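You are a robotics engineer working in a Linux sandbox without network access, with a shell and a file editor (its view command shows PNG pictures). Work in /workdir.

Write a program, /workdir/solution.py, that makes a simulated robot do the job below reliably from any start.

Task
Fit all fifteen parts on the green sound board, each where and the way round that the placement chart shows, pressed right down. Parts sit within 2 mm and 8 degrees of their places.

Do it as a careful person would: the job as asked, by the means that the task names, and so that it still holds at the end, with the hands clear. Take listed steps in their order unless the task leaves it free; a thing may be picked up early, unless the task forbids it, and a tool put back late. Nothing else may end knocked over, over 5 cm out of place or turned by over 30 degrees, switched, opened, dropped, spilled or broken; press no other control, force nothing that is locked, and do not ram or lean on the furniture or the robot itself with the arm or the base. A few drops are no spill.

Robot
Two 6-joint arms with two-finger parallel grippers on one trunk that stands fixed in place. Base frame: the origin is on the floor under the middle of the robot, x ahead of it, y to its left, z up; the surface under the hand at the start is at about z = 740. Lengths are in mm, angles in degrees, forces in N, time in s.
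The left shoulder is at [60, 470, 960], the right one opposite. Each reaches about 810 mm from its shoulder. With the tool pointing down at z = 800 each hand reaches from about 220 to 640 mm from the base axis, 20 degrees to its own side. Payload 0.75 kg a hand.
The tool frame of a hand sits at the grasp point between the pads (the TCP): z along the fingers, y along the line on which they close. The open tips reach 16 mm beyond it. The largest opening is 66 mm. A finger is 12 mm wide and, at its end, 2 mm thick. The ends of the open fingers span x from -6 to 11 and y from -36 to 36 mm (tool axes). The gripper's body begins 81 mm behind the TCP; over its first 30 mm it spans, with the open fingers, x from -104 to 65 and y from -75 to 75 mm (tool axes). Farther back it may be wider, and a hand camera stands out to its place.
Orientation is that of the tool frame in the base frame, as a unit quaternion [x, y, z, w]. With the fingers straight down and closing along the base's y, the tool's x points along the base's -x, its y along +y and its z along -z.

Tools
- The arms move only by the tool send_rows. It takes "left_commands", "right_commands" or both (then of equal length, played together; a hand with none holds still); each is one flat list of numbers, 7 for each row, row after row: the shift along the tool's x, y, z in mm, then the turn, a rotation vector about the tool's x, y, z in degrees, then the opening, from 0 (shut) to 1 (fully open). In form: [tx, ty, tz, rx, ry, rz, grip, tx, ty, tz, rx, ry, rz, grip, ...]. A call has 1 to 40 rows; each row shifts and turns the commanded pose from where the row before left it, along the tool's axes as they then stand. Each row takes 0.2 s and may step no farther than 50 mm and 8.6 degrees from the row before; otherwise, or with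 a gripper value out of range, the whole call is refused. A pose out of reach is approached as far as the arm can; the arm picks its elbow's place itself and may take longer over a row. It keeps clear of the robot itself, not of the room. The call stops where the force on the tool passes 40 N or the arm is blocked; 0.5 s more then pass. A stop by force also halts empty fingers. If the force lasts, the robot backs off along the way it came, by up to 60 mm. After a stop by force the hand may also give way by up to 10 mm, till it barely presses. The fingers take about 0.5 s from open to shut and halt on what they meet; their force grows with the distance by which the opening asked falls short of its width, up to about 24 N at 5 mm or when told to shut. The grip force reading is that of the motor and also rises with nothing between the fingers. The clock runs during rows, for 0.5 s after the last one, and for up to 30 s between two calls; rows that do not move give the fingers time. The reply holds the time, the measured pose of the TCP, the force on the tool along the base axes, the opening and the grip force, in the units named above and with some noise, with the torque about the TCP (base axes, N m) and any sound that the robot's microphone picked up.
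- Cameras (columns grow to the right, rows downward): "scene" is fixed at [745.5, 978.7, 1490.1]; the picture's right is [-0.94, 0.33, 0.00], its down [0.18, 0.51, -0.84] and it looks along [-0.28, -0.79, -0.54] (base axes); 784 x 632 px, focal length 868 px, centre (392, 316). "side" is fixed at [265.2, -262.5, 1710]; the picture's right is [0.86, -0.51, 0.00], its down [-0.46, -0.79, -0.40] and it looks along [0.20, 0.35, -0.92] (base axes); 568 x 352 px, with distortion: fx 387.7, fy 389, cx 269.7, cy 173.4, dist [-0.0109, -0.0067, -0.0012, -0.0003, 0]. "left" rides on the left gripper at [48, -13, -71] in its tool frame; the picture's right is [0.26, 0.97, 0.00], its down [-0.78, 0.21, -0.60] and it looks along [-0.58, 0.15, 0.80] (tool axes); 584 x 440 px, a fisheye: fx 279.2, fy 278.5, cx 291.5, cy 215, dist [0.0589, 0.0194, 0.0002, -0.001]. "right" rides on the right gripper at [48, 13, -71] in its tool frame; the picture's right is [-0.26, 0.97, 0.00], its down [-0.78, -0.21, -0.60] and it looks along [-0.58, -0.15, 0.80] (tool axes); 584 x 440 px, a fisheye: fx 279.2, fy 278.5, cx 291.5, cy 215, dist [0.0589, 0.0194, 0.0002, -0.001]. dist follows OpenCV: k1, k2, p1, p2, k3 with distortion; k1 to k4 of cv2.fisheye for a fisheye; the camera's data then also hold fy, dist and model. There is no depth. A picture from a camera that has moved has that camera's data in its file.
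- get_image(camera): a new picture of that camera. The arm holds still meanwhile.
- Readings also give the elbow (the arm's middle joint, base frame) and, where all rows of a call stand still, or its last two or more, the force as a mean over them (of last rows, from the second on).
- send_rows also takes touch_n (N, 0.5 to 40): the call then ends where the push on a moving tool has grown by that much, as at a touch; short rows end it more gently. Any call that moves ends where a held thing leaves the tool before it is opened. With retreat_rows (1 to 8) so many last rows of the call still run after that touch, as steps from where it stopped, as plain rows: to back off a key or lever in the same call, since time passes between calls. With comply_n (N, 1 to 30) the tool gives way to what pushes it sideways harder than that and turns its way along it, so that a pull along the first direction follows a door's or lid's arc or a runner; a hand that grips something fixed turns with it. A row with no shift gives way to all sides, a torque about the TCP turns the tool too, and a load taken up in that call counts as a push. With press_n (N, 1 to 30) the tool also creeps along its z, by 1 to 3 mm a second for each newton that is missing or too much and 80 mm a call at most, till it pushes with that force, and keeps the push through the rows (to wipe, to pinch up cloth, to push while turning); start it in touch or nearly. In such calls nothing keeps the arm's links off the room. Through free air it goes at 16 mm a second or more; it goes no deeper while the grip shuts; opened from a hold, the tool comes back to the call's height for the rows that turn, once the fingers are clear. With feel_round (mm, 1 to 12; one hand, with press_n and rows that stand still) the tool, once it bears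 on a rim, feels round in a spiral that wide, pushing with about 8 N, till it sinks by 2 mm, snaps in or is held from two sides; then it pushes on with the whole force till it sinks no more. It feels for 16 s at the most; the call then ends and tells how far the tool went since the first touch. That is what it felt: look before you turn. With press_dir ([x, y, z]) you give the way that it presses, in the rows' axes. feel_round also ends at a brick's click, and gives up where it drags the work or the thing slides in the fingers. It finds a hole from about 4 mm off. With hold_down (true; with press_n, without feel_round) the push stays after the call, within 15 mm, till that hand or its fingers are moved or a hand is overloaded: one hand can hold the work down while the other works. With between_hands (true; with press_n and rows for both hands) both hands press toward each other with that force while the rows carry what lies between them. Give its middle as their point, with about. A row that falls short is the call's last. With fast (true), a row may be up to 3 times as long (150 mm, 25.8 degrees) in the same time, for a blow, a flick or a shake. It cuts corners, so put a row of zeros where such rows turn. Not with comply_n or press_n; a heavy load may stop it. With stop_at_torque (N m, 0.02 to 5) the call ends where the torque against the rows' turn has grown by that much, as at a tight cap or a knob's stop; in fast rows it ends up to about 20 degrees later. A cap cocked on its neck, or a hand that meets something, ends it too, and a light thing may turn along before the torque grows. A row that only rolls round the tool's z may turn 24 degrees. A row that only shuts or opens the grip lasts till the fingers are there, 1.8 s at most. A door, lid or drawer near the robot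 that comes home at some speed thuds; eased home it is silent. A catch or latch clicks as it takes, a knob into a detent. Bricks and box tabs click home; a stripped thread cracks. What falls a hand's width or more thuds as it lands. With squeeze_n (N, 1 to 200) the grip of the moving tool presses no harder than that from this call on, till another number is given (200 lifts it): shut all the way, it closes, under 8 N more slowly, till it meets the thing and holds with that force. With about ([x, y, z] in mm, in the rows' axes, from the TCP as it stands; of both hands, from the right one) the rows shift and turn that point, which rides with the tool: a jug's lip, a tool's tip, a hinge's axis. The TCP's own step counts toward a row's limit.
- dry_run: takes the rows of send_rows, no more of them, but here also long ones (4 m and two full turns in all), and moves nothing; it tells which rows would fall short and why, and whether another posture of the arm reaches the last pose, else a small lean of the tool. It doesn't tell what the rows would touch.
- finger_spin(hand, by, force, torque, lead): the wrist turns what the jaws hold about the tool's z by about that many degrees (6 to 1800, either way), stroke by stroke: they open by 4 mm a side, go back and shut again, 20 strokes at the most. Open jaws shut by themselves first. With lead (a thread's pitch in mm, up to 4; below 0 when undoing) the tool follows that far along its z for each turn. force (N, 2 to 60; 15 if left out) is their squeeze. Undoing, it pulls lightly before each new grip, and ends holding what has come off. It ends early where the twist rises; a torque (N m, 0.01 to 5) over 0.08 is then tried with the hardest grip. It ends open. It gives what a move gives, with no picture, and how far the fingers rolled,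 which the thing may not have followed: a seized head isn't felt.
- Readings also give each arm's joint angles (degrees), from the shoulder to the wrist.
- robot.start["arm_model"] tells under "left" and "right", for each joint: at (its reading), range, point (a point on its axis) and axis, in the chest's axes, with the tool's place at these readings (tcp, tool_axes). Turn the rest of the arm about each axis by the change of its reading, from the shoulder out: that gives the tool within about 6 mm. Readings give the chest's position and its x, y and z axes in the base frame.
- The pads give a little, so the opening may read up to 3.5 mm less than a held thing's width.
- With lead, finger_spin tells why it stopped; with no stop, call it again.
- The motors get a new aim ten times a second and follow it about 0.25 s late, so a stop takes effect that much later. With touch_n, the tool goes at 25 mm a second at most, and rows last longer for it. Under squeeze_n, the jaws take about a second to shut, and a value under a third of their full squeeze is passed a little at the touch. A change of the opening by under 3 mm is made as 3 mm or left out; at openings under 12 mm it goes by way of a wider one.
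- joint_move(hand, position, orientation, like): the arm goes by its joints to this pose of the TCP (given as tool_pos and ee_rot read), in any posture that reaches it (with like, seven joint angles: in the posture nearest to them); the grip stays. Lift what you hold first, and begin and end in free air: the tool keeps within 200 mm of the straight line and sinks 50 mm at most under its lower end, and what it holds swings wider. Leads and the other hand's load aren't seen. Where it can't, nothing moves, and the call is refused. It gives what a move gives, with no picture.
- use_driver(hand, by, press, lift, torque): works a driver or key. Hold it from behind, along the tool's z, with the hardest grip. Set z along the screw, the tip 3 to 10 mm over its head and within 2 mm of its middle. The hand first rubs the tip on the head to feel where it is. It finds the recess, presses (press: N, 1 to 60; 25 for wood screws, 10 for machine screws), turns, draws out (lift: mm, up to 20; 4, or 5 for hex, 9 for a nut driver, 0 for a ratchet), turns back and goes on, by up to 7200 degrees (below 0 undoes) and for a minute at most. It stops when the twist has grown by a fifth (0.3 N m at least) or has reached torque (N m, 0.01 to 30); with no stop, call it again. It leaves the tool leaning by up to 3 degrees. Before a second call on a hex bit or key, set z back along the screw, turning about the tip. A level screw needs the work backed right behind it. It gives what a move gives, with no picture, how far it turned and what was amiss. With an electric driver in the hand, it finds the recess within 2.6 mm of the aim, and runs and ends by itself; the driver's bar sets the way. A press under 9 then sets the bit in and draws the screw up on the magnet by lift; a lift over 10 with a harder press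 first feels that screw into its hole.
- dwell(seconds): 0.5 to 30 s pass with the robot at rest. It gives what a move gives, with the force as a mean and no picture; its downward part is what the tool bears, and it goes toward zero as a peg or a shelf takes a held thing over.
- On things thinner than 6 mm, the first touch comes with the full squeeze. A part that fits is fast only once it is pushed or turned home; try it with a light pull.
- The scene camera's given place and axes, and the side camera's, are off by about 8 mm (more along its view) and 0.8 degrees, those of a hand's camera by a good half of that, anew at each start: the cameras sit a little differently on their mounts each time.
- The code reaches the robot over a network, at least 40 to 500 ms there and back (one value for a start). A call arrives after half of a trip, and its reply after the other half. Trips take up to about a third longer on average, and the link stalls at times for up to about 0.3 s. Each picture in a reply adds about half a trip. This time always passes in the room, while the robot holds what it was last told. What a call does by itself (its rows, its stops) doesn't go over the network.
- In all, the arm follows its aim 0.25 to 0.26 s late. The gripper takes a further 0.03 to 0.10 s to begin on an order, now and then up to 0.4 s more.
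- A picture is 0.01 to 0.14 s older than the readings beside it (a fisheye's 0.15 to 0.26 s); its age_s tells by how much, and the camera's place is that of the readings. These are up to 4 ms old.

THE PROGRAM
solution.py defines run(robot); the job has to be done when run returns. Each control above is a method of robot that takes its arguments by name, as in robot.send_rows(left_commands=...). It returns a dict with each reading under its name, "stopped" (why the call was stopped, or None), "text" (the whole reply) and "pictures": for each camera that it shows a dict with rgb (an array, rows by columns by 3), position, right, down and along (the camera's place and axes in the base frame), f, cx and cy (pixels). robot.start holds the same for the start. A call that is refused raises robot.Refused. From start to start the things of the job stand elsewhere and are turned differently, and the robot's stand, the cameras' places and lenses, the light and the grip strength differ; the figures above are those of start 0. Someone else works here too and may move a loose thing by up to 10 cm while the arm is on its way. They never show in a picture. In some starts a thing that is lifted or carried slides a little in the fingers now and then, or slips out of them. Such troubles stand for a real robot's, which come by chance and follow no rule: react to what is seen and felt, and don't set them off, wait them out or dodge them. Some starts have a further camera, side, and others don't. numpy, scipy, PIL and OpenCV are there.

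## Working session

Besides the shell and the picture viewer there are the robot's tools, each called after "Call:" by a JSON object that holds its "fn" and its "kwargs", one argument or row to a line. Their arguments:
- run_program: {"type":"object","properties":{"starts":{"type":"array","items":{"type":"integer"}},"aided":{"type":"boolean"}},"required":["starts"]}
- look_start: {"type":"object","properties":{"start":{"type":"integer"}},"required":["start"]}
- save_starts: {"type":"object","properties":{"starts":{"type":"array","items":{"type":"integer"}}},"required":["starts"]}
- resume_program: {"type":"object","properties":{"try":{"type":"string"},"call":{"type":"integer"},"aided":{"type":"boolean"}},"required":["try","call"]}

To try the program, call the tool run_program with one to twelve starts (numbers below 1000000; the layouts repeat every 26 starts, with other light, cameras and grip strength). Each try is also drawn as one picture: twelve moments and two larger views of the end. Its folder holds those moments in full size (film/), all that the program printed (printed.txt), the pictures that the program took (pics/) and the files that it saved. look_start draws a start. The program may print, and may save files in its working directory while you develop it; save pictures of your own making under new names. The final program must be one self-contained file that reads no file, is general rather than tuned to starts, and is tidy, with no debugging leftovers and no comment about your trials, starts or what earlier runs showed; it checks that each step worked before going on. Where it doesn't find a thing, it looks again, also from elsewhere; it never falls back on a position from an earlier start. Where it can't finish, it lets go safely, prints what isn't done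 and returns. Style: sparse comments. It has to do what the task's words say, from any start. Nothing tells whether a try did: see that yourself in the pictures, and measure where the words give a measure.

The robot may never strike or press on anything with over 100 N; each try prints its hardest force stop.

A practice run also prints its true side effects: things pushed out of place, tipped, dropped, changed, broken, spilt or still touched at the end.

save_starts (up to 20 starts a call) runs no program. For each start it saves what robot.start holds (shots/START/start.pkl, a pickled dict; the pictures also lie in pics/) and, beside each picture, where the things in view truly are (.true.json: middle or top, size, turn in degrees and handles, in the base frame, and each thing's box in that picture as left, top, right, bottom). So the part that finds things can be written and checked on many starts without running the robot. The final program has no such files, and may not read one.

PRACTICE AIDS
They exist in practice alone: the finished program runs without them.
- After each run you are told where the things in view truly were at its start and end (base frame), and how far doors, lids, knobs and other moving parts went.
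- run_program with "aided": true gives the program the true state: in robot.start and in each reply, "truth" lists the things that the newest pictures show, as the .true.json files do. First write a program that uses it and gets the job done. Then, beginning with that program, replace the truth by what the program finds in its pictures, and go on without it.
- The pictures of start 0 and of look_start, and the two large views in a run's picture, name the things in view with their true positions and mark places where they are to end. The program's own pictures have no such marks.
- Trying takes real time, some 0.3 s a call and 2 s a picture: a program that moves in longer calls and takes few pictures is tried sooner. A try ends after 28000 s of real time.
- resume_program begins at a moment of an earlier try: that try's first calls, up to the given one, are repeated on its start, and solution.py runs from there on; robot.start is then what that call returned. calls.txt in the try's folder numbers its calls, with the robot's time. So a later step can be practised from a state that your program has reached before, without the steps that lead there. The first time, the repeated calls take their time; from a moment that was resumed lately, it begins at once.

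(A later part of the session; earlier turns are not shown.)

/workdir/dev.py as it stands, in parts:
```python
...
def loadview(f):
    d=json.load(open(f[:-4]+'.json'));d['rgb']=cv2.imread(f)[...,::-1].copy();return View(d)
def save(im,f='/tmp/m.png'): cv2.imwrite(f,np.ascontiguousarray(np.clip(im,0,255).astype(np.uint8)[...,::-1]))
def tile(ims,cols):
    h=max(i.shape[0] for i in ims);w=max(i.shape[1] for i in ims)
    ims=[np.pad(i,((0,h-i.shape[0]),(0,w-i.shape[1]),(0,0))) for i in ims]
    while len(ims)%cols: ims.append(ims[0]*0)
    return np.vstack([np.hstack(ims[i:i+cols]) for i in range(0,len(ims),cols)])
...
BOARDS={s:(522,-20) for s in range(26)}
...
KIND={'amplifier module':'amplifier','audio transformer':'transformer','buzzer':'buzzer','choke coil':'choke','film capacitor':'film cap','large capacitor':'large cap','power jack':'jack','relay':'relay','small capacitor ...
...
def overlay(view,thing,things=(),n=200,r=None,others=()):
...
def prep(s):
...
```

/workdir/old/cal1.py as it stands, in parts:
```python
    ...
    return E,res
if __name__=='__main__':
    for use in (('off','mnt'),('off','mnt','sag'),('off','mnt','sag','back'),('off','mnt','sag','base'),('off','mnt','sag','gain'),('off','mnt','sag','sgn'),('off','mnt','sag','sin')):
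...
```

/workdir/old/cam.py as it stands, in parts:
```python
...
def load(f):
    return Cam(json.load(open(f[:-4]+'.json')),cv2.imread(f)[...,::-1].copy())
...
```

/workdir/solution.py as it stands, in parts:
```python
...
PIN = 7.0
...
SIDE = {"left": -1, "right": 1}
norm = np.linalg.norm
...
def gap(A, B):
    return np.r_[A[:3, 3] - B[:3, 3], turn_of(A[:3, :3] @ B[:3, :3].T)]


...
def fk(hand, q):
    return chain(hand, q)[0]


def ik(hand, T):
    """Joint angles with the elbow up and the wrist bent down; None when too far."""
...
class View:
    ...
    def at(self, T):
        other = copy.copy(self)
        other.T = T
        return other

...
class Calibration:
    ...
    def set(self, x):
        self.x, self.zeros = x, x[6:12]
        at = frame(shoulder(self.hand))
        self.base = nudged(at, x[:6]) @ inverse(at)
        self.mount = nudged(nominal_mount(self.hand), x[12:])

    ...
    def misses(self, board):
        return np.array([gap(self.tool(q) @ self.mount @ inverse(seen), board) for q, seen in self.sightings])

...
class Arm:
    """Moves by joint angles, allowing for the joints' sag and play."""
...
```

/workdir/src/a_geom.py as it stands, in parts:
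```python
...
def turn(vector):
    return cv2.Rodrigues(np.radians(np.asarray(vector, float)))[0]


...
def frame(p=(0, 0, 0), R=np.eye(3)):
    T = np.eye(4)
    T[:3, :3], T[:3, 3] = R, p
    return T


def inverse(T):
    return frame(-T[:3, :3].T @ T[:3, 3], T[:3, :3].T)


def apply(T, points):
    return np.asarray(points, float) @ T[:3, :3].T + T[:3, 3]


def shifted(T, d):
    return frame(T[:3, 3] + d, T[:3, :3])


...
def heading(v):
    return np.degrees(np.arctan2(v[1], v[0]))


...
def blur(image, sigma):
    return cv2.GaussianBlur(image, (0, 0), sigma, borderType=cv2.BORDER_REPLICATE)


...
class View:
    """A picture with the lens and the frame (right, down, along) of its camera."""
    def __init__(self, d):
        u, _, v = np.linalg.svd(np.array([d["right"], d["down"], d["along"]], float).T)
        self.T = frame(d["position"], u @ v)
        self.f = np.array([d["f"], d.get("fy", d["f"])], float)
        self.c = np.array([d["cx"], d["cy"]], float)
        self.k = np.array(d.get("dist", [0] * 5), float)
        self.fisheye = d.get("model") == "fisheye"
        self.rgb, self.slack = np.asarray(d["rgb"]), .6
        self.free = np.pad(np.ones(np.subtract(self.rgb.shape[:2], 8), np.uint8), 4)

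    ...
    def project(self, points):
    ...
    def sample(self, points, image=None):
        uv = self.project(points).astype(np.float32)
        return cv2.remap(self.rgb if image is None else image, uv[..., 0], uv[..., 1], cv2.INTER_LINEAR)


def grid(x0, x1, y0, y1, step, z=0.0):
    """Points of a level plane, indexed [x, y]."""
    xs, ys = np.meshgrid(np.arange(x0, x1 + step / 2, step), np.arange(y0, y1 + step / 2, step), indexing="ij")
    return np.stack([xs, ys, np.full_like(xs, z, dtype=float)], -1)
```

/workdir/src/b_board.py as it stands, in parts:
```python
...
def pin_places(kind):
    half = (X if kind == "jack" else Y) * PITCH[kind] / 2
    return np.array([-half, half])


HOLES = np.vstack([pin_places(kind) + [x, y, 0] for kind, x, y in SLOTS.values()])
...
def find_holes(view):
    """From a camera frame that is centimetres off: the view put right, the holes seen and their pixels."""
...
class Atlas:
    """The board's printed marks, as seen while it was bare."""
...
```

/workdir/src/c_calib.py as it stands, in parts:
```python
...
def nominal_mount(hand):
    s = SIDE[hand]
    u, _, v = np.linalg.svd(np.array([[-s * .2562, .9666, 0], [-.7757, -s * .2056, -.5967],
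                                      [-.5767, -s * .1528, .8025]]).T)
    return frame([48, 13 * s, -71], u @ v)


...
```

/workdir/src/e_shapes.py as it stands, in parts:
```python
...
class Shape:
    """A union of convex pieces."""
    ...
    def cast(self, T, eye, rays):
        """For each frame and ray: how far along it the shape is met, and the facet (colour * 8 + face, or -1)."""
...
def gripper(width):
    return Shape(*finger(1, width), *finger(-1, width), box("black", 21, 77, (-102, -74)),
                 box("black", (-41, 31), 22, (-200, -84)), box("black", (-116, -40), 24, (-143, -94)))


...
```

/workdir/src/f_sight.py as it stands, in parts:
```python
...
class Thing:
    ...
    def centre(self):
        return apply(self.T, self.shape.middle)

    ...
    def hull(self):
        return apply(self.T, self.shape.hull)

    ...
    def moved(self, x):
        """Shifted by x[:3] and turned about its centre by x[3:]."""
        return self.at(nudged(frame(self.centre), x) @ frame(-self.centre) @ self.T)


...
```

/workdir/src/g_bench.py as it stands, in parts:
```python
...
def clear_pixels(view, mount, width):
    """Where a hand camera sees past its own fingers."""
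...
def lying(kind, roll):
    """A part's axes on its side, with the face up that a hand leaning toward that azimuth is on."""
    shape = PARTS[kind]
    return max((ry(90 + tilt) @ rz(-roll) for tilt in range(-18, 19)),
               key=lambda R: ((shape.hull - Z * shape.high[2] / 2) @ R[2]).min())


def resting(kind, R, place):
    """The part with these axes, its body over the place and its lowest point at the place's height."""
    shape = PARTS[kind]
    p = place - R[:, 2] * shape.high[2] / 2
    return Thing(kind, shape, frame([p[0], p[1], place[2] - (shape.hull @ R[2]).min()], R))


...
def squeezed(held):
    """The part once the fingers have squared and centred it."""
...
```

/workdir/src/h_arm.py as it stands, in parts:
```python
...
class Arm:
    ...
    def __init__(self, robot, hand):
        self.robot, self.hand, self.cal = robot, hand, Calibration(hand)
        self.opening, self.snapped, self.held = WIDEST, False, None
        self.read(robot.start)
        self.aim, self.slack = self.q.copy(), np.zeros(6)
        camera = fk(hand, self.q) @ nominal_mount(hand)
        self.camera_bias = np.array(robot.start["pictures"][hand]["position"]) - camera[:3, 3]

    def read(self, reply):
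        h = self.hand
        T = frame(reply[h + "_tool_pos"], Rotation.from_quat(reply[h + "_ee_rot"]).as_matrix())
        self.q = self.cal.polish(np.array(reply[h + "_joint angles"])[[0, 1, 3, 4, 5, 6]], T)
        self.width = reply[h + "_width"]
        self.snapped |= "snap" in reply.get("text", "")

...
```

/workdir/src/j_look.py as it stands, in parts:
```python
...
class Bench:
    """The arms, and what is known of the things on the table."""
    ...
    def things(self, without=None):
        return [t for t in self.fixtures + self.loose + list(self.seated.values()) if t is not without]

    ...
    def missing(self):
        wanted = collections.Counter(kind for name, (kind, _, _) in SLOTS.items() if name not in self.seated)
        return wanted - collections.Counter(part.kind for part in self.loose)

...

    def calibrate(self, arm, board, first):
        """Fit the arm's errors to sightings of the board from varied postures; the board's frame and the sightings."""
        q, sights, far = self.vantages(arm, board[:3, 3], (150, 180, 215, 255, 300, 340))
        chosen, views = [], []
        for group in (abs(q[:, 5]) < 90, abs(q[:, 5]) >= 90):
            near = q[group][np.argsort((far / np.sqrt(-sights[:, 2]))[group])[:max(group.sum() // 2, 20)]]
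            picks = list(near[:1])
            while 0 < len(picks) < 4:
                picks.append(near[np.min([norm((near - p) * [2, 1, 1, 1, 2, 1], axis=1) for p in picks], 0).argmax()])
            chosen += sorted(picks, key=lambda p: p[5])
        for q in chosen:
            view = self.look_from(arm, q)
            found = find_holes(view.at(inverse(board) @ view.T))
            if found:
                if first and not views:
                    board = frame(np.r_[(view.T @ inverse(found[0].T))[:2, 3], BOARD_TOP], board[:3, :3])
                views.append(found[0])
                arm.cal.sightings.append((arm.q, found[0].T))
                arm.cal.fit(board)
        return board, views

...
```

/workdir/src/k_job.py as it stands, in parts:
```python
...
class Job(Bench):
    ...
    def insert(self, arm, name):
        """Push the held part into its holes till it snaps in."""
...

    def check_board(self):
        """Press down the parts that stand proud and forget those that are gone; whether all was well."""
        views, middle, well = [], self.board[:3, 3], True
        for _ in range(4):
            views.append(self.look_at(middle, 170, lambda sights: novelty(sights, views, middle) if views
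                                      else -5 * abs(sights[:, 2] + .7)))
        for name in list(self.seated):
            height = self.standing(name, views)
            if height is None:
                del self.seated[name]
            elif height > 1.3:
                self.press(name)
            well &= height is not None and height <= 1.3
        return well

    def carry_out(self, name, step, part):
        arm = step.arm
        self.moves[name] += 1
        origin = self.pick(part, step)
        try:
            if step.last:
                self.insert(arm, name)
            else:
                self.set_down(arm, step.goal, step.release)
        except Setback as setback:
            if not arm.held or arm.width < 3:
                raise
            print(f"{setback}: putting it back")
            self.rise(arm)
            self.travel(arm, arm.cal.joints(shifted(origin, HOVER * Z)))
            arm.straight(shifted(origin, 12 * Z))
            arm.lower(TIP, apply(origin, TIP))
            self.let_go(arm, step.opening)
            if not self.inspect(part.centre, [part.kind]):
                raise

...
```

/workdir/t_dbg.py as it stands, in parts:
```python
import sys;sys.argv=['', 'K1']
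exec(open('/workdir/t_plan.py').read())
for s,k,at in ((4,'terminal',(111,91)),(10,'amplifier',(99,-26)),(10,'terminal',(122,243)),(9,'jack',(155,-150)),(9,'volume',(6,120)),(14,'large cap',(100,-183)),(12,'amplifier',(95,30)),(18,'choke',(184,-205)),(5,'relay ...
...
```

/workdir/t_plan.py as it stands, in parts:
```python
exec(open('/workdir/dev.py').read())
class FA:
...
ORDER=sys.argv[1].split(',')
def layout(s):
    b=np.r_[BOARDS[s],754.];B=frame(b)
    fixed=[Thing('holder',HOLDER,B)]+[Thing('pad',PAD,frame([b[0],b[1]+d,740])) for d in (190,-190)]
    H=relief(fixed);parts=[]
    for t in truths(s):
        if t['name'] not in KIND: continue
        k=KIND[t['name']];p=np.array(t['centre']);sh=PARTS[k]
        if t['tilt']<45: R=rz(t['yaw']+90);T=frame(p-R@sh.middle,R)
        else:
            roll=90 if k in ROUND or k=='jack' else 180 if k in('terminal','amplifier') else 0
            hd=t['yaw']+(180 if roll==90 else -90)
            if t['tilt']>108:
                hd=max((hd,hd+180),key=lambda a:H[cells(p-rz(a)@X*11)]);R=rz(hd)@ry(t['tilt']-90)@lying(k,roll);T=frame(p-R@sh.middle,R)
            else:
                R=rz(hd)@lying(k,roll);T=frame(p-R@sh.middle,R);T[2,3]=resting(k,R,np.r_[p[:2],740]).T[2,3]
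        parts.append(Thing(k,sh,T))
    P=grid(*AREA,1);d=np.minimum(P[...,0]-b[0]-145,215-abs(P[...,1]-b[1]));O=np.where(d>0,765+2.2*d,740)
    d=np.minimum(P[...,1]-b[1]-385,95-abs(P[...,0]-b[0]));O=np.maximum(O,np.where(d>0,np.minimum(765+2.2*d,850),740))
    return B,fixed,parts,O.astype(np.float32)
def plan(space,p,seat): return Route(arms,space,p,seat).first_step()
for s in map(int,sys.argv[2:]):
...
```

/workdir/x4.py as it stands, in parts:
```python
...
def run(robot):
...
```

```bash
cd /workdir && export OMP_NUM_THREADS=1 && cat > fake.py <<'E'
exec(open('/workdir/dev.py').read())
_s=open('/workdir/t_plan.py').read();exec(_s[_s.index('def layout'):_s.index('def plan(')])
if not os.path.exists('/workdir/tex.npy'):
    L,V=prep(2);P=grid(-62,62,-90,90,.25);ls=[]
    for tag,v in V:
        if tag=='cal':
            g=find_holes(v.at(inverse(L['board'])@v.T))
            if g: ls.append(np.where(g[0].sample(P,v.free)[...,None]>0,g[0].sample(P)*v.gains,np.nan))
    np.save('/workdir/tex.npy',np.nanmedian(ls,0).astype(np.float32))
TEX=np.load('/workdir/tex.npy')
class Fake:
    class Refused(Exception): pass
    def __init__(s,n,events=()):
        s.B,s.fixed,s.parts,_=layout(n);s.start=pickle.load(open(f'/workdir/shots/{n}/start.pkl','rb'));s.events=dict(events)
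        s.cmd={h:fk(h,np.array(s.start[h+'_joint angles'])[[0,1,3,4,5,6]]) for h in SIDE};s.T=dict(s.cmd);s.w={h:66. for h in SIDE};s.held={h:None for h in SIDE}
        s.q={h:ik(h,s.cmd[h]) for h in SIDE};s.t=0;s.n=0;s.pics=0;s.picks=0;s.rng=np.random.default_rng(0)
        for h in SIDE: s.start['pictures'][h]['position']=(s.T[h]@nominal_mount(h))[:3,3]
        s.fixed+=[Thing('chart',Shape(box('white',(145,260),210,(-14,20))),s.B)]
    def send_rows(s,left_commands=None,right_commands=None):
        h='left' if left_commands else 'right';rows=np.reshape(left_commands or right_commands,(-1,7));text='';stop=None;s.n+=1
        assert len(rows)<=40 and norm(rows[:,:3],axis=1).max()<=50 and norm(rows[:,3:6],axis=1).max()<=8.6 and 0<=rows[:,6].min() and rows[:,6].max()<=1
        s.t+=.2*len(rows)+.7
        for r in rows:
            s.cmd[h]=s.cmd[h]@frame(r[:3],turn(r[3:6]));q=ik(h,s.cmd[h]);s.q[h]=np.clip(s.q[h],q-Arm.SAG-Arm.PLAY,q-Arm.SAG+Arm.PLAY);T=fk(h,s.q[h]);p=s.held[h]
            if p:
                part=p[0];part.T=T@p[1];pins=apply(part.T,pin_places(part.kind)-PIN*Z);low=part.hull[:,2].min()
                over=(abs(part.centre-s.B[:3,3])[:2]<[76,104]).all()
                if over and low<754:
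                    d=norm(apply(s.B,HOLES)[:,None,:2]-pins[:,:2],axis=2).min(0).max()
                    snap=d<2 and low<747
                    up=(747 if snap else 751.5 if d<2 else 754)-low
                    if snap and len(p)<3: text='heard: snap';p.append(1);print('   [fake] snap',part.kind,(part.T[:3,3]-s.B[:3,3]).round(1),round(heading(part.T[:3,0])),round(d,1))
                    if len(p)==3: up=747-low
                    if up>0: T=shifted(T,up*Z);s.q[h]=ik(h,T);part.T=T@p[1]
                if s.events.get(s.picks)=='drop' and T[2,3]>860:
                    del s.events[s.picks];part.T=resting(part.kind,lying(part.kind,90),np.array([330,60,740.])).T;s.held[h]=None;s.w[h]=0;stop='lost';s.cmd[h]=T;s.T[h]=T;break
                if s.events.get(s.picks)=='slide' and T[2,3]>860:
                    del s.events[s.picks];p[1]=part.at(p[1]).moved([1.5,0,2,0,7,0]).T
            s.T[h]=T;w=r[6]*66
            if p and w>s.w[h]+1: s.held[h]=None;s.w[h]=w
            elif not p:
                s.w[h]=w
                for part in s.parts:
                    t=part.at(inverse(T)@part.T)
                    if w<1 and norm(t.centre-TIP)<14 and abs(part.T[2,3]-754)+abs(part.T[2,2]-1)>.5: t=squeezed(t);s.held[h]=[part,t.T];s.w[h]=np.ptp(t.hull[:,1])-1;s.picks+=1
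        if s.events.get(s.n)=='move':
            for part in s.parts:
                if part.T[2,3]<752 and part.centre[0]<440: part.T=shifted(part.T,[-40,20,0]);print('   [fake] moved',part.kind);break
        out=dict(stopped=stop,text=text)
        for k in SIDE: out.update({k+'_tool_pos':s.T[k][:3,3],k+'_ee_rot':Rotation.from_matrix(s.T[k][:3,:3]).as_quat(),k+'_joint angles':np.insert(s.q[k],2,0).round(1),k+'_width':s.w[k]})
        return out
    def get_image(s,camera):
        C=s.T[camera]@nominal_mount(camera);d=dict(s.start['pictures'][camera],position=C[:3,3],right=C[:3,0],down=C[:3,1],along=C[:3,2]);v=View(d);s.pics+=1
        if not hasattr(s,'rays'): s.rays=v.at(np.eye(4)).rays(np.indices(v.free.shape)[::-1].transpose(1,2,0))
        rays=s.rays@C[:3,:3].T;depth=np.full(v.free.shape,np.inf);F=np.zeros(v.free.shape,int)
        for t in s.fixed+s.parts+[Thing('',gripper(s.w[h]),s.T[h]) for h in SIDE]:
            sl=np.s_[:,:]
            if t.kind in PARTS:
                uv=v.project(t.hull);lo,hi=np.maximum(uv.min(0)-2,0).astype(int),np.maximum(uv.max(0)+3,0).astype(int);sl=np.s_[lo[1]:hi[1],lo[0]:hi[0]]
                if not rays[sl].size: continue
            elif not t.kind and norm(t.T[:3,3]-C[:3,3])>250: continue
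            a,f=t.shape.cast(t.T,C[:3,3],rays[sl]);F[sl]=np.where(a<depth[sl],f,F[sl]);depth[sl]=np.minimum(a,depth[sl])
        im=np.array([c[0] for c in COLOURS.values()],np.float32)[F//8]*np.array([1,.9,1.1,.85,.95,1.15,1,1],np.float32)[F%8,None]
        m=F//8==list(COLOURS).index('board');P=(C[:3,3]+rays[m]*depth[m,None]-s.B[:3,3]+[62,90,0])*4
        im[m]=blur(TEX,1)[np.clip(P[:,0]+.5,0,496).astype(int),np.clip(P[:,1]+.5,0,720).astype(int)]
        d['rgb']=np.clip(blur(im,.7)+s.rng.normal(size=im.shape)*1.5,0,255).astype(np.uint8)
        return dict(pictures={camera:d})
def trace(cls,name,fmt):
    f=getattr(cls,name)
    def g(self,*a,**k):
        t=time.time();r=f(self,*a,**k);print(name,fmt(self,a,r),f'{time.time()-t:.0f}s sim {robot.t:.0f} calls {robot.n} pics {robot.pics}',flush=True);return r
    setattr(cls,name,g)
trace(Bench,'calibrate',lambda s,a,r:(a[0].hand,len(r[1])))
trace(Bench,'inspect',lambda s,a,r:(a[0].round(),r and (r.kind,min(norm(p.centre-r.centre) for p in robot.parts).round(1))))
trace(Bench,'survey',lambda s,a,r:(dict(s.missing()),len(s.unknown)))
trace(Job,'carry_out',lambda s,a,r:(a[0],a[1].arm.hand,round(a[1].cost,1),a[1].last))
trace(Job,'check_board',lambda s,a,r:r)
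if __name__=='__main__':
    robot=Fake(int(sys.argv[1]),eval(sys.argv[2]) if len(sys.argv)>2 else ());run(robot)
E
(timeout 560 python fake.py 2 > /tmp/f2.txt 2>&1; tail -40 /tmp/f2.txt | cut -c1-200)
```

```text
inspect (array([430., -80., 746.]), ('buzzer', np.float64(0.5))) 10s sim 360 calls 80 pics 66
inspect (array([ 642., -216.,  746.]), ('voice module', np.float64(0.7))) 11s sim 373 calls 83 pics 69
survey ({}, 0) 163s sim 373 calls 83 pics 69
the pins of T1 did not find their holes: putting it back
inspect (array([ 499., -336.,  748.]), ('transformer', np.float64(0.4))) 8s sim 519 calls 166 pics 77
carry_out ('T1', 'right', np.float64(0.7), True) 20s sim 519 calls 166 pics 77
the pins of T1 did not find their holes: putting it back
inspect (array([ 499., -336.,  748.]), ('transformer', np.float64(0.2))) 8s sim 665 calls 249 pics 85
carry_out ('T1', 'right', np.float64(0.7), True) 21s sim 665 calls 249 pics 85
the pins of T1 did not find their holes: putting it back
inspect (array([ 499., -336.,  748.]), ('transformer', np.float64(0.4))) 10s sim 810 calls 332 pics 93
carry_out ('T1', 'right', np.float64(0.7), True) 24s sim 810 calls 332 pics 93
the pins of T1 did not find their holes: putting it back
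inspect (array([ 499., -336.,  748.]), ('transformer', np.float64(0.5))) 10s sim 956 calls 415 pics 101
carry_out ('T1', 'right', np.float64(0.7), True) 23s sim 956 calls 415 pics 101
the pins of T1 did not find their holes: putting it back
inspect (array([ 499., -336.,  748.]), ('transformer', np.float64(0.5))) 8s sim 1102 calls 498 pics 109
carry_out ('T1', 'right', np.float64(0.7), True) 20s sim 1102 calls 498 pics 109
the pins of T1 did not find their holes: putting it back
inspect (array([ 498., -336.,  748.]), ('transformer', np.float64(0.7))) 11s sim 1247 calls 581 pics 117
carry_out ('T1', 'right', np.float64(0.6), True) 23s sim 1247 calls 581 pics 117
the pins of T1 did not find their holes: putting it back
inspect (array([ 498., -336.,  748.]), ('transformer', np.float64(0.8))) 10s sim 1393 calls 664 pics 125
carry_out ('T1', 'right', np.float64(0.6), True) 22s sim 1393 calls 664 pics 125
the pins of T1 did not find their holes: putting it back
inspect (array([ 498., -336.,  748.]), ('transformer', np.float64(1.1))) 11s sim 1539 calls 747 pics 133
carry_out ('T1', 'right', np.float64(0.6), True) 25s sim 1539 calls 747 pics 133
the pins of T1 did not find their holes: putting it back
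inspect (array([ 498., -336.,  748.]), ('transformer', np.float64(1.0))) 13s sim 1685 calls 830 pics 141
carry_out ('T1', 'right', np.float64(0.6), True) 29s sim 1685 calls 830 pics 141
inspect (array([360.,  80., 758.]), ('large cap', np.float64(1.1))) 16s sim 1739 calls 854 pics 146
carry_out ('C1', 'left', np.float64(4.0), False) 20s sim 1739 calls 854 pics 146
inspect (array([357.,  77., 751.]), ('large cap', np.float64(0.8))) 18s sim 1784 calls 877 pics 151
carry_out ('C1', 'left', np.float64(2.0), False) 21s sim 1784 calls 877 pics 151
   [fake] snap large cap [39.7 38.5 -2.8] 0 1.9
carry_out ('C1', 'left', np.float64(0.0), True) 16s sim 1855 calls 914 pics 156
   [fake] snap buzzer [ -5.3 -33.9  -1.8] 1 1.8
carry_out ('BZ1', 'right', np.float64(2.5), True) 11s sim 1960 calls 973 pics 161
inspect (array([360.,  80., 757.]), ('amplifier', np.float64(1.1))) 10s sim 2011 calls 996 pics 166
carry_out ('U1', 'right', np.float64(4.4), False) 13s sim 2011 calls 996 pics 166
```

```bash
cd /workdir && cat > xlog.py <<'E'


# ---- development wrapper
import pickle, time, traceback, os
class Stop(BaseException): pass
LOG = dict(views=[], events=[], states={}, moves=[])
CFG = dict(steps=99, setbacks=8, restore=None, minutes=100)
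ST = dict(n=0, t=0, truth=[], t0=time.time(), job=None, steps=0, setbacks=0, pictures=None)
np.set_printoptions(precision=1, suppress=True, linewidth=200)
def say(*a): print(f"[{ST['n']} {ST['t']:.0f}s {(time.time() - ST['t0']) / 60:.1f}m]", *a)
def plain(t): return t and (t.kind, t.T.copy())
def ev(kind, **k): LOG['events'].append(dict(k, what=kind, n=ST['n'], t=ST['t']))
class Spy:
    def __init__(s, r): s.r, s.start, s.Refused = r, r.start, r.Refused
    def send_rows(s, **k):
        ST['n'] += 1; r = s.r.send_rows(**k); ST['t'] = r['time_s']; h = list(k)[0][:-9]
        LOG['moves'].append((ST['n'], h, r['time_s'], r[h + '_tool_pos'], r[h + '_contact_force'], r[h + '_width'], r['stopped'], [l for l in r['text'].split('\n') if 'heard' in l]))
        if 'heard' in r['text'] and 'snap' not in r['text']: say('heard', LOG['moves'][-1][-1])
        return r
    def get_image(s, **k):
        ST['n'] += 1; r = s.r.get_image(**k); ST['truth'] = r.get('truth', []); return r
def wrap_(cls, name, after=None, before=None):
    f = getattr(cls, name) if cls else globals()[name]
    def g(*a, **k):
        if before: before(*a, **k)
        r = f(*a, **k)
        if after: after(r, *a, **k)
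        return r
    setattr(cls, name, g) if cls else globals().__setitem__(name, g)
def face(t):
    u = t.T[2, :3]; return f'tilt {np.degrees(np.arccos(np.clip(u[2], -1, 1))):.0f} roll {heading(-u):.0f} yaw {heading(t.T[:3, 2] if abs(u[2]) < .8 else t.T[:3, 0]):.0f}'
def state(j):
    return dict(n=ST['n'], board=j.board, marks=(j.atlas.marks, j.atlas.patterns) if not LOG['states'] else None, clutter=j.clutter[::2, ::2].astype(np.float16), order=list(j.order), surveys=j.surveys,
                lists={k: [plain(t) for t in getattr(j, k)] for k in ('fixtures', 'loose', 'unknown')}, seated={k: plain(t) for k, t in j.seated.items()},
                arms=[dict(x=a.cal.x, q=a.q, aim=a.aim, slack=a.slack, opening=a.opening, camera_bias=a.camera_bias, width=a.width) for a in j.arms])
def thing_(p): return Thing(p[0], dict(PARTS, holder=HOLDER, pad=PAD, unknown=LUMP)[p[0]], p[1])
def restore(j, S, marks):
    j.board, j.order, j.surveys = S['board'], S['order'], S['surveys']; j.atlas = Atlas.__new__(Atlas); j.atlas.marks, j.atlas.patterns = marks
    j.clutter = S['clutter'].astype(np.float32).repeat(2, 0).repeat(2, 1)[:-1, :-1]
    for k, l in S['lists'].items(): setattr(j, k, [thing_(p) for p in l])
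    j.seated = {k: thing_(p) for k, p in S['seated'].items()}
    for a, d in zip(j.arms, S['arms']): d = dict(d); a.cal.set(d.pop('x')); a.__dict__.update(d)
def on_look(v, arm):
    LOG['views'].append(dict(n=ST['n'], hand=arm.hand, T=v.T, width=arm.width, truth=ST['truth'], tools={a.hand: a.pose for a in ST['job'].arms},
                             widths={a.hand: a.width for a in ST['job'].arms}, held={a.hand: plain(a.held) for a in ST['job'].arms}, things=[plain(t) for t in ST['job'].things()]))
wrap_(Arm, 'look', on_look)
wrap_(Bench, '__init__', before=lambda s, r: ST.update(job=s))
wrap_(Bench, 'calibrate', lambda r, s, arm, *a: say('cal', arm.hand, len(r[1]), len(arm.cal.sightings), r[0][:2, 3], abs(arm.cal.misses(r[0])).max(0).round(2).tolist() if r[1] else ''))
wrap_(None, 'recognise', lambda r, *a: ST.update(rec=(int(r[1]), int(r[2]), r[3].kind, len(a[2]))))
wrap_(None, 'match', lambda r, *a: ST.setdefault('m', []).append(round(float(r), 1)))
def on_inspect(r, s, place, kinds):
    ev('inspect', place=place, part=plain(r))
    if not r or ST['steps'] or ST['rec'][1] < 600 and r.kind not in ROUND & EITHER_WAY: say('inspect', (place - s.board[:3, 3]).round(), r and (r.kind, face(r)), ST.get('rec'), ST.get('m', [])[-3:])
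wrap_(Bench, 'inspect', on_inspect, lambda *a: ST.update(rec=None, m=[]))
wrap_(Bench, 'survey', lambda r, s: say('survey', dict(s.missing()), len(s.fixtures), [(t.centre - s.board[:3, 3])[:2].round().tolist() for t in s.unknown]))
def on_step(s, name, step, part):
    if ST['steps'] >= CFG['steps'] or time.time() - ST['t0'] > 60 * CFG['minutes']: raise Stop
    ST['steps'] += 1; LOG['states'][ST['n']] = state(s); T = part.T @ step.grasp
    ev('step', name=name, part=plain(part), grasp=step.grasp, goal=step.goal, hand=step.arm.hand, last=step.last, opening=step.opening, release=step.release)
    say(name, 'FIT' if step.last else 'via', step.arm.hand, f'cost {step.cost:.1f} lean {np.degrees(np.arccos(-T[2, 2])):.0f} open {step.opening:.0f} at', (part.centre - s.board[:3, 3]).round(), face(part))
wrap_(Job, 'carry_out', before=on_step)
wrap_(Job, 'pick', lambda r, s, part, step: (ev('picked', origin=r, part=plain(part), held=plain(step.arm.held), width=step.arm.width), CFG.get('verbose') and say(' picked', ST['m'][-1], 'width', step.arm.width, round(np.ptp(step.arm.held.hull[:, 1]), 1), 'off', gap(r, part.T @ step.grasp))))
def on_hold(r, held, shots, doubtful=False):
    ev('hold', before=plain(held), after=plain(r[0]), shots=len(shots), fit=r[1]); d = np.r_[r[0].centre - held.centre, gap(r[0].T, held.T)[3:]]
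    if CFG.get('verbose') or abs(d[:3]).max() > 1.5 or abs(d[3:]).max() > 5 or r[1] < 1: say(' hold', len(shots), d, round(r[1], 1))
wrap_(None, 'fit_held', on_hold)
wrap_(Atlas, 'correct', lambda r, s, v: (ev('atlas', before=v.T, after=r.T), CFG.get('verbose') and say(' atlas', gap(r.T, v.T))))
def on_lower(r, arm, point, target):
    ev('lower', left=r, miss=apply(arm.pose, point) - target)
    if r > .8 or CFG.get('verbose') or norm((apply(arm.pose, point) - target)[:2]) > 1: say(' lower', apply(arm.pose, point) - target)
wrap_(Arm, 'lower', on_lower)
_push = Arm.push
def push_(arm, point, target, forces):
    out, g = [], _push(arm, point, target, forces)
    try:
        for f, d in zip(forces, g):
            out.append((f, (apply(arm.pose, point) - target).round(1).tolist())); yield d
    finally:
        g.close(); ev('push', out=out, snapped=arm.snapped); say(' push', 'SNAP' if arm.snapped else 'no', ' '.join(f'{-o[1][2]:.1f}' for o in out), 'xy', out and out[-1][1][:2])
Arm.push = push_
wrap_(Job, 'standing', lambda r, s, name, views: (ev('standing', name=name, height=r), (r is None or abs(r) > .6) and say(' standing', name, r and round(r, 1))))
def on_recover(s):
    ST['setbacks'] += 1
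    if ST['setbacks'] > CFG['setbacks']: raise Stop
wrap_(Job, 'recover', before=on_recover)
_run = run
def run(robot):
    if CFG['restore']:
        S, marks = pickle.loads(CFG['restore']); ST['n'] = S['n']; robot.start.setdefault('pictures', {})
        for h in SIDE: robot.start['pictures'].setdefault(h, dict(position=[0, 0, 0]))
        survey, regret = Bench.survey, Job.regret
        Bench.find_board = lambda s: restore(s, S, marks)
        Bench.survey = lambda s: setattr(Bench, 'survey', survey); Job.regret = lambda s, n: 0
    try: _run(Spy(robot))
    except Stop: say('stopped early')
    except Exception: print(traceback.format_exc()[-900:])
    finally:
        j = ST['job']; say('end; seated', len(j.seated))
        if j.atlas: LOG['marks'] = (j.atlas.marks, j.atlas.patterns); LOG['states'][ST['n']] = state(j); LOG['cal'] = {a.hand: a.cal.x for a in j.arms}
        pickle.dump(LOG, open('log.pkl', 'wb'))
E
cat > build.py <<'E'
import sys,glob,pickle,base64
# build.py            -> clean solution.py
# build.py "dict(..)" [try call] [extra.py] -> with the logging wrapper (and a restored state)
s=''.join(open(f).read() for f in sorted(glob.glob('/workdir/src/[a-y]_*.py')))
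a=sys.argv[1:];extra=[x for x in a if x.endswith('.py')];a=[x for x in a if x not in extra]
if a:
    s+=open('/workdir/xlog.py').read()+f'CFG.update({a[0]})\n'
    if len(a)>1:
        import zlib
        L=pickle.load(open(f'/workdir/runs/{a[1]}/log.pkl','rb'));S=dict(L['states'][int(a[2])],marks=None)
        s+=f"import zlib,base64\nCFG['restore']=zlib.decompress(base64.b64decode({base64.b64encode(zlib.compress(pickle.dumps((S,(L['marks'][0],[p.round() for p in L['marks'][1]])))))!r}))\n"
s+=''.join(open(f).read() for f in extra)
open('/workdir/solution.py','w').write(s)
E
python build.py "dict(steps=5,setbacks=2,verbose=1)" && python -c "import solution"; ls runs/020_start2/pics | head -5; head -5 runs/020_start2/calls.txt
```

```text
000_left.json
000_left.png
000_right.json
000_right.png
000_scene.json
1 2.4 s send_rows
2 5.4 s send_rows
3 12.1 s send_rows
4 12.4 s get_image
5 17.1 s send_rows
```

Call:
{"fn": "run_program", "kwargs": {
  "starts": [2,22],
  "aided": true
}}

```text
start 2: the program ran to its end; ended at 1155 s after 346 calls; force stops 0; side effects: none; picture: runs/024_start2/film.png
truly, at the start (base frame, mm): buzzer middle [429.0, -76.0, 748.0], turned 91.0 degrees; power jack middle [321.0, -40.0, 745.0], turned -138.0 degrees; relay middle [383.0, 216.0, 748.0], turned -83.0 degrees; terminal block middle [617.0, 286.0, 746.0], turned -168.0 degrees; terminal block middle [567.0, 314.0, 746.0], turned 68.0 degrees; film capacitor middle [340.0, -1.0, 744.0], turned 81.0 degrees; choke coil middle [621.0, -319.0, 747.0], turned 157.0 degrees; volume control middle [519.0, 256.0, 747.0], turned 25.0 degrees; audio transformer middle [499.0, -336.0, 749.0], turned 144.0 degrees; small capacitor middle [580.0, 108.0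, 746.0], turned -179.0 degrees; small capacitor middle [639.0, 66.0, 746.0], turned 62.0 degrees; voice module middle [639.0, -218.0, 762.0], turned -90.0 degrees; large capacitor middle [436.0, 306.0, 749.0], turned -62.0 degrees; large capacitor middle [302.0, -204.0, 749.0], turned -30.0 degrees; amplifier module middle [424.0, -154.0, 747.0], turned 31.0 degrees; pink parts tray middle [522.0, 170.0, 746.0], turned -90.0 degrees
truly, at the end (base frame, mm): buzzer middle [337.0, -120.0, 748.0], turned 60.0 degrees; power jack middle [321.0, -40.0, 745.0], turned -138.0 degrees; relay middle [383.0, 216.0, 748.0], turned -83.0 degrees; terminal block middle [617.0, 286.0, 746.0], turned -168.0 degrees; terminal block middle [567.0, 314.0, 746.0], turned 68.0 degrees; film capacitor middle [340.0, -1.0, 744.0], turned 81.0 degrees; choke coil middle [621.0, -319.0, 747.0], turned 157.0 degrees; volume control middle [519.0, 256.0, 747.0], turned 25.0 degrees; audio transformer middle [499.0, -336.0, 749.0], turned 144.0 degrees; small capacitor middle [580.0, 108.0, 746.0], turned -179.0 degrees; small capacitor middle [639.0, 66.0, 746.0], turned 62.0 degrees; voice module middle [639.0, -218.0, 762.0], turned -90.0 degrees; large capacitor middle [436.0, 306.0, 749.0], turned -62.0 degrees; large capacitor middle [302.0, -204.0, 749.0], turned -30.0 degrees; amplifier module middle [424.0, -154.0, 747.0], turned 31.0 degrees; white parts tray middle [573.0, -193.0, 746.0], turned -90.0 degrees
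', 3) [5.0, 2.3, 4.6]
[190 698s 20.6m] BZ1 FIT right cost 0.2 lean 52 open 24 at [-95. -54.  -6.] tilt 90 roll 34 yaw -178
[200 724s 21.2m]  lower [ 0.8 -0.4 -0.1]
[202 728s 21.4m]  picked 1.2 width 15.8 17.0 off [ 0.5 -0.5 -0.5  0.2 -0.   0.3]
[209 752s 22.3m]  hold 3 [-0.   0.1 -0.1  0.8  1.2  0.3] 0.7
[209 752s 22.3m]  hold 1 [-0.4  0.1 -3.   1.4 -9.9  1. ] 0.5
[213 776s 23.0m]  hold 1 [-1.  -0.1  1.4 -0.2 -3.4 -0.3] -0.1
the buzzer is not in the fingers as meant: putting it back
[223 799s 23.7m]  lower [ 0.3  0.5 -0.1]
[231 819s 24.5m] inspect [-96. -52.  -6.] ('buzzer', 'tilt 90 roll 34 yaw -179') (17024, 1278, 'buzzer', 3) [5.1, 2.1, 4.4]
[231 819s 24.5m] BZ1 FIT right cost 0.2 lean 52 open 24 at [-94. -53.  -6.] tilt 90 roll 34 yaw -179
[241 845s 25.0m]  lower [ 0.1  0.5 -0.1]
[243 850s 25.1m]  picked 1.3 width 15.8 17.0 off [ 0.1  0.5 -0.4  0.5 -0.2 -0.1]
[250 874s 26.1m]  hold 3 [-0.1  0.   0.4  0.9  2.   1.5] 0.8
[250 874s 26.1m]  hold 1 [-0.4  0.2  0.3 -0.3 -0.3 -0.3] 0.8
[254 896s 26.9m]  hold 1 [-2.5 -0.1  4.2 -0.3 -4.1 -0.7] -0.2
the buzzer is not in the fingers as meant: putting it back
[266 923s 27.6m]  lower [0.9 1.  0.7]
[274 943s 28.3m] inspect [-96. -52.  -6.] ('buzzer', 'tilt 90 roll 33 yaw -178') (15993, 1603, 'buzzer', 3) [5.0, 1.4, 3.7]
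[274 943s 28.3m] BZ1 FIT right cost 0.5 lean 45 open 24 at [-91. -51.  -6.] tilt 90 roll 33 yaw -178
[284 970s 28.8m]  lower [ 0.   1.  -0.2]
[286 974s 28.8m]  picked 1.3 width 15.8 17.0 off [ 0.2  0.7 -0.2  0.1  0.1 -0.1]
[293 998s 29.8m]  hold 3 [-0.3  0.5  0.1 -2.4  1.2  2.1] 3.4
[293 998s 29.8m]  hold 1 [-1.7 -0.4  2.5 -0.2 -3.1 -0.2] 4.4
[297 1021s 30.4m]  hold 1 [-3.8 -0.3  2.9  0.  -2.9 -0.5] 0.3
[305 1049s 31.5m]  hold 3 [ 1.7 -0.2 -1.2  3.2  0.9 -0.9] -2.0
the buzzer is not in the fingers as meant: putting it back
[311 1072s 32.0m]  lower [1.6 1.  4.1]
[319 1092s 32.7m] inspect [-92. -50.  -6.] ('buzzer', 'tilt 117 roll 35 yaw -179') (17451, 17451, 'buzzer', 3) [4.7, 0.4, 2.7]
[319 1092s 32.8m] BZ1 via right cost 2.9 lean 11 open 24 at [-87. -49.  -2.] tilt 117 roll 35 yaw -179
[327 1115s 33.4m]  lower [-0.2  0.1  0.3]
[329 1120s 33.5m]  picked 5.4 width 15.5 16.9 off [-0.6  0.4  0.2 -0.1  0.2 -0. ]
[331 1123s 33.7m]  hold 1 [-1.8  0.1  2.3 -1.   2.7  0.5] 5.5
[338 1135s 34.1m]  lower [-0.4 -0.2 -0.4]
[346 1154s 34.9m] inspect [-188. -101.   -6.] ('buzzer', 'tilt 90 roll -145 yaw 151') (21020, 3499, 'buzzer', 3) [5.5, 3.9, 4.5]
[346 1154s 34.9m] stopped early
[346 1154s 34.9m] end; seated 0

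start 22: the program ran to its end; ended at 493 s after 140 calls; force stops 0; side effects: none; picture: runs/024_start22/film.png
truly, at the start (base frame, mm): buzzer middle [585.0, -89.0, 749.0], turned 162.0 degrees; power jack middle [666.0, -527.0, 745.0], turned 144.0 degrees; relay middle [320.0, -315.0, 748.0], turned 46.0 degrees; terminal block middle [481.0, 102.0, 746.0], turned 157.0 degrees; terminal block middle [381.0, -224.0, 746.0], turned 175.0 degrees; film capacitor middle [539.0, -514.0, 744.0], turned 80.0 degrees; choke coil middle [613.0, -209.0, 747.0], turned -170.0 degrees; volume control middle [362.0, 30.0, 747.0], turned 105.0 degrees; audio transformer middle [616.0, -541.0, 749.0], turned 139.0 degrees; small capacitor middle [571.0, 98.0, 746.0], turned -162.0 degrees; small capacitor middle [296.0, -391.0, 746.0], turned -179.0 degrees; voice module middle [588.0, -435.0, 762.0], turned -90.0 degrees; large capacitor middle [476.0, -336.0, 749.0], turned -174.0 degrees; large capacitor middle [402.0, -172.0, 749.0], turned 158.0 degrees; amplifier module middle [347.0, -523.0, 747.0], turned 83.0 degrees; minus key middle [456.0, 200.0, 755.0], turned -109.0 degrees
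truly, at the end (base frame, mm): buzzer middle [585.0, -89.0, 749.0], turned 162.0 degrees; power jack middle [666.0, -527.0, 745.0], turned 144.0 degrees; relay middle [320.0, -315.0, 748.0], turned 46.0 degrees; terminal block middle [481.0, 102.0, 746.0], turned 157.0 degrees; terminal block middle [381.0, -224.0, 746.0], turned 175.0 degrees; film capacitor middle [539.0, -514.0, 744.0], turned 80.0 degrees; choke coil middle [613.0, -209.0, 747.0], turned -170.0 degrees; volume control middle [362.0, 30.0, 747.0], turned 105.0 degrees; audio transformer middle [616.0, -541.0, 749.0], turned 139.0 degrees; small capacitor middle [571.0, 98.0, 746.0], turned -162.0 degrees; small capacitor middle [296.0, -391.0, 746.0], turned -179.0 degrees; voice module middle [588.0, -435.0, 762.0], turned -90.0 degrees; large capacitor middle [476.0, -336.0, 749.0], turned -174.0 degrees; large capacitor middle [402.0, -172.0, 749.0], turned 158.0 degrees; amplifier module middle [347.0, -523.0, 747.0], turned 83.0 degrees; white parts tray middle [522.0, -410.0, 746.0], turned -90.0 degrees
[21 73s 1.4m] cal right 8 7 [ 520.4 -209.8] [0.59, 0.55, 0.55, 0.1, 0.18, 0.1]
[40 141s 2.7m] cal left 2 2 [ 520.4 -209.8] [0.05, 0.0, 0.05, 0.0, 0.02, 0.02]
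[66 233s 5.0m] cal right 8 7 [ 521.  -210.1] [0.83, 0.7, 0.71, 0.13, 0.13, 0.1]
[85 301s 6.6m] cal left 2 2 [ 521.  -210.1] [0.01, 0.01, 0.02, 0.01, 0.0, 0.0]
[111 393s 8.8m] cal right 8 7 [ 521.1 -210.4] [0.49, 0.86, 0.63, 0.13, 0.12, 0.09]
[130 459s 10.4m] cal left 1 1 [ 521.1 -210.4] [0.0, 0.0, 0.0, 0.0, 0.0, 0.0]
the sound board was not found
Not fitted: U1 (amplifier), C1 (large cap), C2 (large cap), T1 (transformer), U2 (voice module), K1 (relay), L1 (choke), C3 (small cap), BZ1 (buzzer), C4 (small cap), J1 (jack), J2 (terminal), J3 (terminal), C5 (film cap), VR1 (volume)
[140 493s 11.3m] end; seated 0
```

```bash
cd /workdir && head -32 runs/024_start2/printed.txt | cut -c1-220; ls runs/024_start2 runs/024_start2/pics | head -20; ls runs/024_start22/pics/*left.png | head -12 | tr '\n' ' '
```

```text
[20 67s 1.4m] cal left 8 8 [530.4  -0.6] [0.41, 0.51, 0.33, 0.08, 0.15, 0.26]
[39 133s 2.7m] cal right 8 7 [530.4  -0.6] [0.93, 0.81, 1.06, 0.17, 0.22, 0.17]
[153 561s 15.5m] inspect [ 118. -207.    4.] None (12066, 10256, 'voice module', 3) [-2.8, 2.9, 2.2]
[153 561s 15.5m] survey {'voice module': 1} 3 [[-266.0, 333.0]]
[153 561s 16.5m] BZ1 FIT right cost 0.2 lean 52 open 24 at [-94. -56.  -6.] tilt 90 roll 34 yaw -179
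[160 605s 17.5m]  lower [0.3 0.1 0.3]
[162 609s 17.6m]  picked 1.5 width 15.5 17.0 off [0.3 0.7 0.4 0.1 0.2 0. ]
[169 633s 18.5m]  hold 3 [ 1.   0.3  1.7 -0.   1.5  0.5] 1.1
[169 633s 18.5m]  hold 1 [-0.1  0.1  0.1 -0.   0.2 -0.1] 1.1
[173 655s 19.2m]  hold 1 [-1.3 -0.2  1.7 -0.1 -2.9 -0.3] -0.2
the buzzer is not in the fingers as meant: putting it back
[182 677s 19.9m]  lower [-0.1  0.8  1.7]
[190 698s 20.6m] inspect [-96. -54.  -6.] ('buzzer', 'tilt 90 roll 34 yaw -178') (17607, 1629, 'buzzer', 3) [5.0, 2.3, 4.6]
[190 698s 20.6m] BZ1 FIT right cost 0.2 lean 52 open 24 at [-95. -54.  -6.] tilt 90 roll 34 yaw -178
[200 724s 21.2m]  lower [ 0.8 -0.4 -0.1]
[202 728s 21.4m]  picked 1.2 width 15.8 17.0 off [ 0.5 -0.5 -0.5  0.2 -0.   0.3]
[209 752s 22.3m]  hold 3 [-0.   0.1 -0.1  0.8  1.2  0.3] 0.7
[209 752s 22.3m]  hold 1 [-0.4  0.1 -3.   1.4 -9.9  1. ] 0.5
[213 776s 23.0m]  hold 1 [-1.  -0.1  1.4 -0.2 -3.4 -0.3] -0.1
the buzzer is not in the fingers as meant: putting it back
[223 799s 23.7m]  lower [ 0.3  0.5 -0.1]
[231 819s 24.5m] inspect [-96. -52.  -6.] ('buzzer', 'tilt 90 roll 34 yaw -179') (17024, 1278, 'buzzer', 3) [5.1, 2.1, 4.4]
[231 819s 24.5m] BZ1 FIT right cost 0.2 lean 52 open 24 at [-94. -53.  -6.] tilt 90 roll 34 yaw -179
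[241 845s 25.0m]  lower [ 0.1  0.5 -0.1]
[243 850s 25.1m]  picked 1.3 width 15.8 17.0 off [ 0.1  0.5 -0.4  0.5 -0.2 -0.1]
[250 874s 26.1m]  hold 3 [-0.1  0.   0.4  0.9  2.   1.5] 0.8
[250 874s 26.1m]  hold 1 [-0.4  0.2  0.3 -0.3 -0.3 -0.3] 0.8
[254 896s 26.9m]  hold 1 [-2.5 -0.1  4.2 -0.3 -4.1 -0.7] -0.2
the buzzer is not in the fingers as meant: putting it back
[266 923s 27.6m]  lower [0.9 1.  0.7]
[274 943s 28.3m] inspect [-96. -52.  -6.] ('buzzer', 'tilt 90 roll 33 yaw -178') (15993, 1603, 'buzzer', 3) [5.0, 1.4, 3.7]
[274 943s 28.3m] BZ1 FIT right cost 0.5 lean 45 open 24 at [-91. -51.  -6.] tilt 90 roll 33 yaw -178
runs/024_start2:
calls.txt
film
film.png
log.pkl
pics
printed.txt
solution.py

runs/024_start2/pics:
000_left.json
000_left.png
000_right.json
000_right.png
000_scene.json
000_scene.png
000_side.json
000_side.png
006_left.json
006_left.png
runs/024_start22/pics/000_left.png runs/024_start22/pics/033_left.png runs/024_start22/pics/037_left.png runs/024_start22/pics/040_left.png runs/024_start22/pics/043_left.png runs/024_start22/pics/047_left.png runs/024_start22/pics/049_left.png runs/024_start22/pics/053_left.png runs/024_start22/pics/055_left.png runs/024_start22/pics/066_left.png runs/024_start22/pics/093_left.png runs/024_start22/pics/095_left.png 
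```

```bash
cd /workdir && export OMP_NUM_THREADS=1 && cat >> dev.py <<'E'
SHAPES=dict(PARTS,holder=HOLDER,pad=PAD,unknown=LUMP)
def th(p): return p and Thing(p[0],SHAPES[p[0]],p[1])
class Log:
    def __init__(s,run):
        s.dir=f'/workdir/runs/{run}';s.L=pickle.load(open(s.dir+'/log.pkl','rb'));s.V={d['n']:d for d in s.L['views']};s.E=s.L['events']
        s.files=sorted(glob.glob(s.dir+'/pics/*.png'),key=lambda f:int(os.path.basename(f).split('_')[0]))[-len(s.V):];s.files=dict(zip(s.V,s.files))
        s.start=int(run.split('start')[1].split('_')[0]);s.board=list(s.L['states'].values())[0]['board'] if s.L['states'] else None
    def view(s,n):
        d=s.V[n];v=loadview(s.files[n]);v.T=d['T'];v.free=clear_pixels(v,inverse(d['tools'][d['hand']])@v.T,d['width']);return v
    def things(s,n): return [th(p) for p in s.V[n]['things']]
    def shot(s,n,hand,slack):
        d=s.V[n];back=inverse(d['tools'][hand]);v=s.view(n);v=v.at(back@v.T);v.slack=slack
        return v,[Thing('hand',gripper(d['widths'][hand]+1),np.eye(4))]+[t.at(back@t.T) for t in s.things(n)]
    def truth(s,n,kind):
        off=s.board[:3,3]-np.r_[BOARDS[s.start%26],754]
        return [(np.array(t['centre'])+off,t) for t in s.V[n]['truth'] if KIND.get(t['name'])==kind]
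    def holds(s):
        for e in s.E:
            if e['what']=='hold':
                ns=[n for n in s.V if n<=e['n']][-e['shots']:];hand=s.V[ns[-1]]['hand'];yield e,ns,hand
E
cat > t_hold.py <<'E'
exec(open('/workdir/dev.py').read())
G=Log(sys.argv[1]);want=list(map(int,sys.argv[2:]));ims=[];seen=set()
for e,ns,hand in G.holds():
    if e['n'] not in want or (e['n'] in seen): continue
    seen.add(e['n'])
    for n in ns:
        v,things=G.shot(n,hand,.6);ims.append(overlay(v,th(e['after']),n=250,r=24,others=things[:1]))
        tr=G.truth(n,e['after'][0]);T=G.V[n]['tools'][hand]
        if tr: print(n,[(apply(inverse(T),p)-th(e['after']).centre).round(1) for p,t in tr],tr[0][1]['tilt'],face(th(e['after']).at(T@e['after'][1])) if 0 else '')
save(tile(ims,4))
E
python t_hold.py 024_start2 169 173 293 297 305 331
```

```text
165 [array([-1.8,  0.7,  1. ])] 37 
167 [array([ 1.5, -0.3,  0.9])] 92 
168 [array([1.4, 0.2, 0.4])] 92 
173 [array([ 1.1, -0.5, -0.9])] 1 
289 [array([1.5, 0.4, 1.3])] 97 
291 [array([-0.7,  0.3,  1.2])] 32 
292 [array([-1. ,  0.5,  1. ])] 32 
297 [array([ 0.3, -0.2, -1.1])] 2 
301 [array([-0.2, -2.3,  0.7])] 80 
303 [array([ 1.1, -0.7,  1.4])] 113 
304 [array([ 1.3, -0.2,  0.1])] 113 
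331 [array([ 0.8, -1.2, -2. ])] 91 
```

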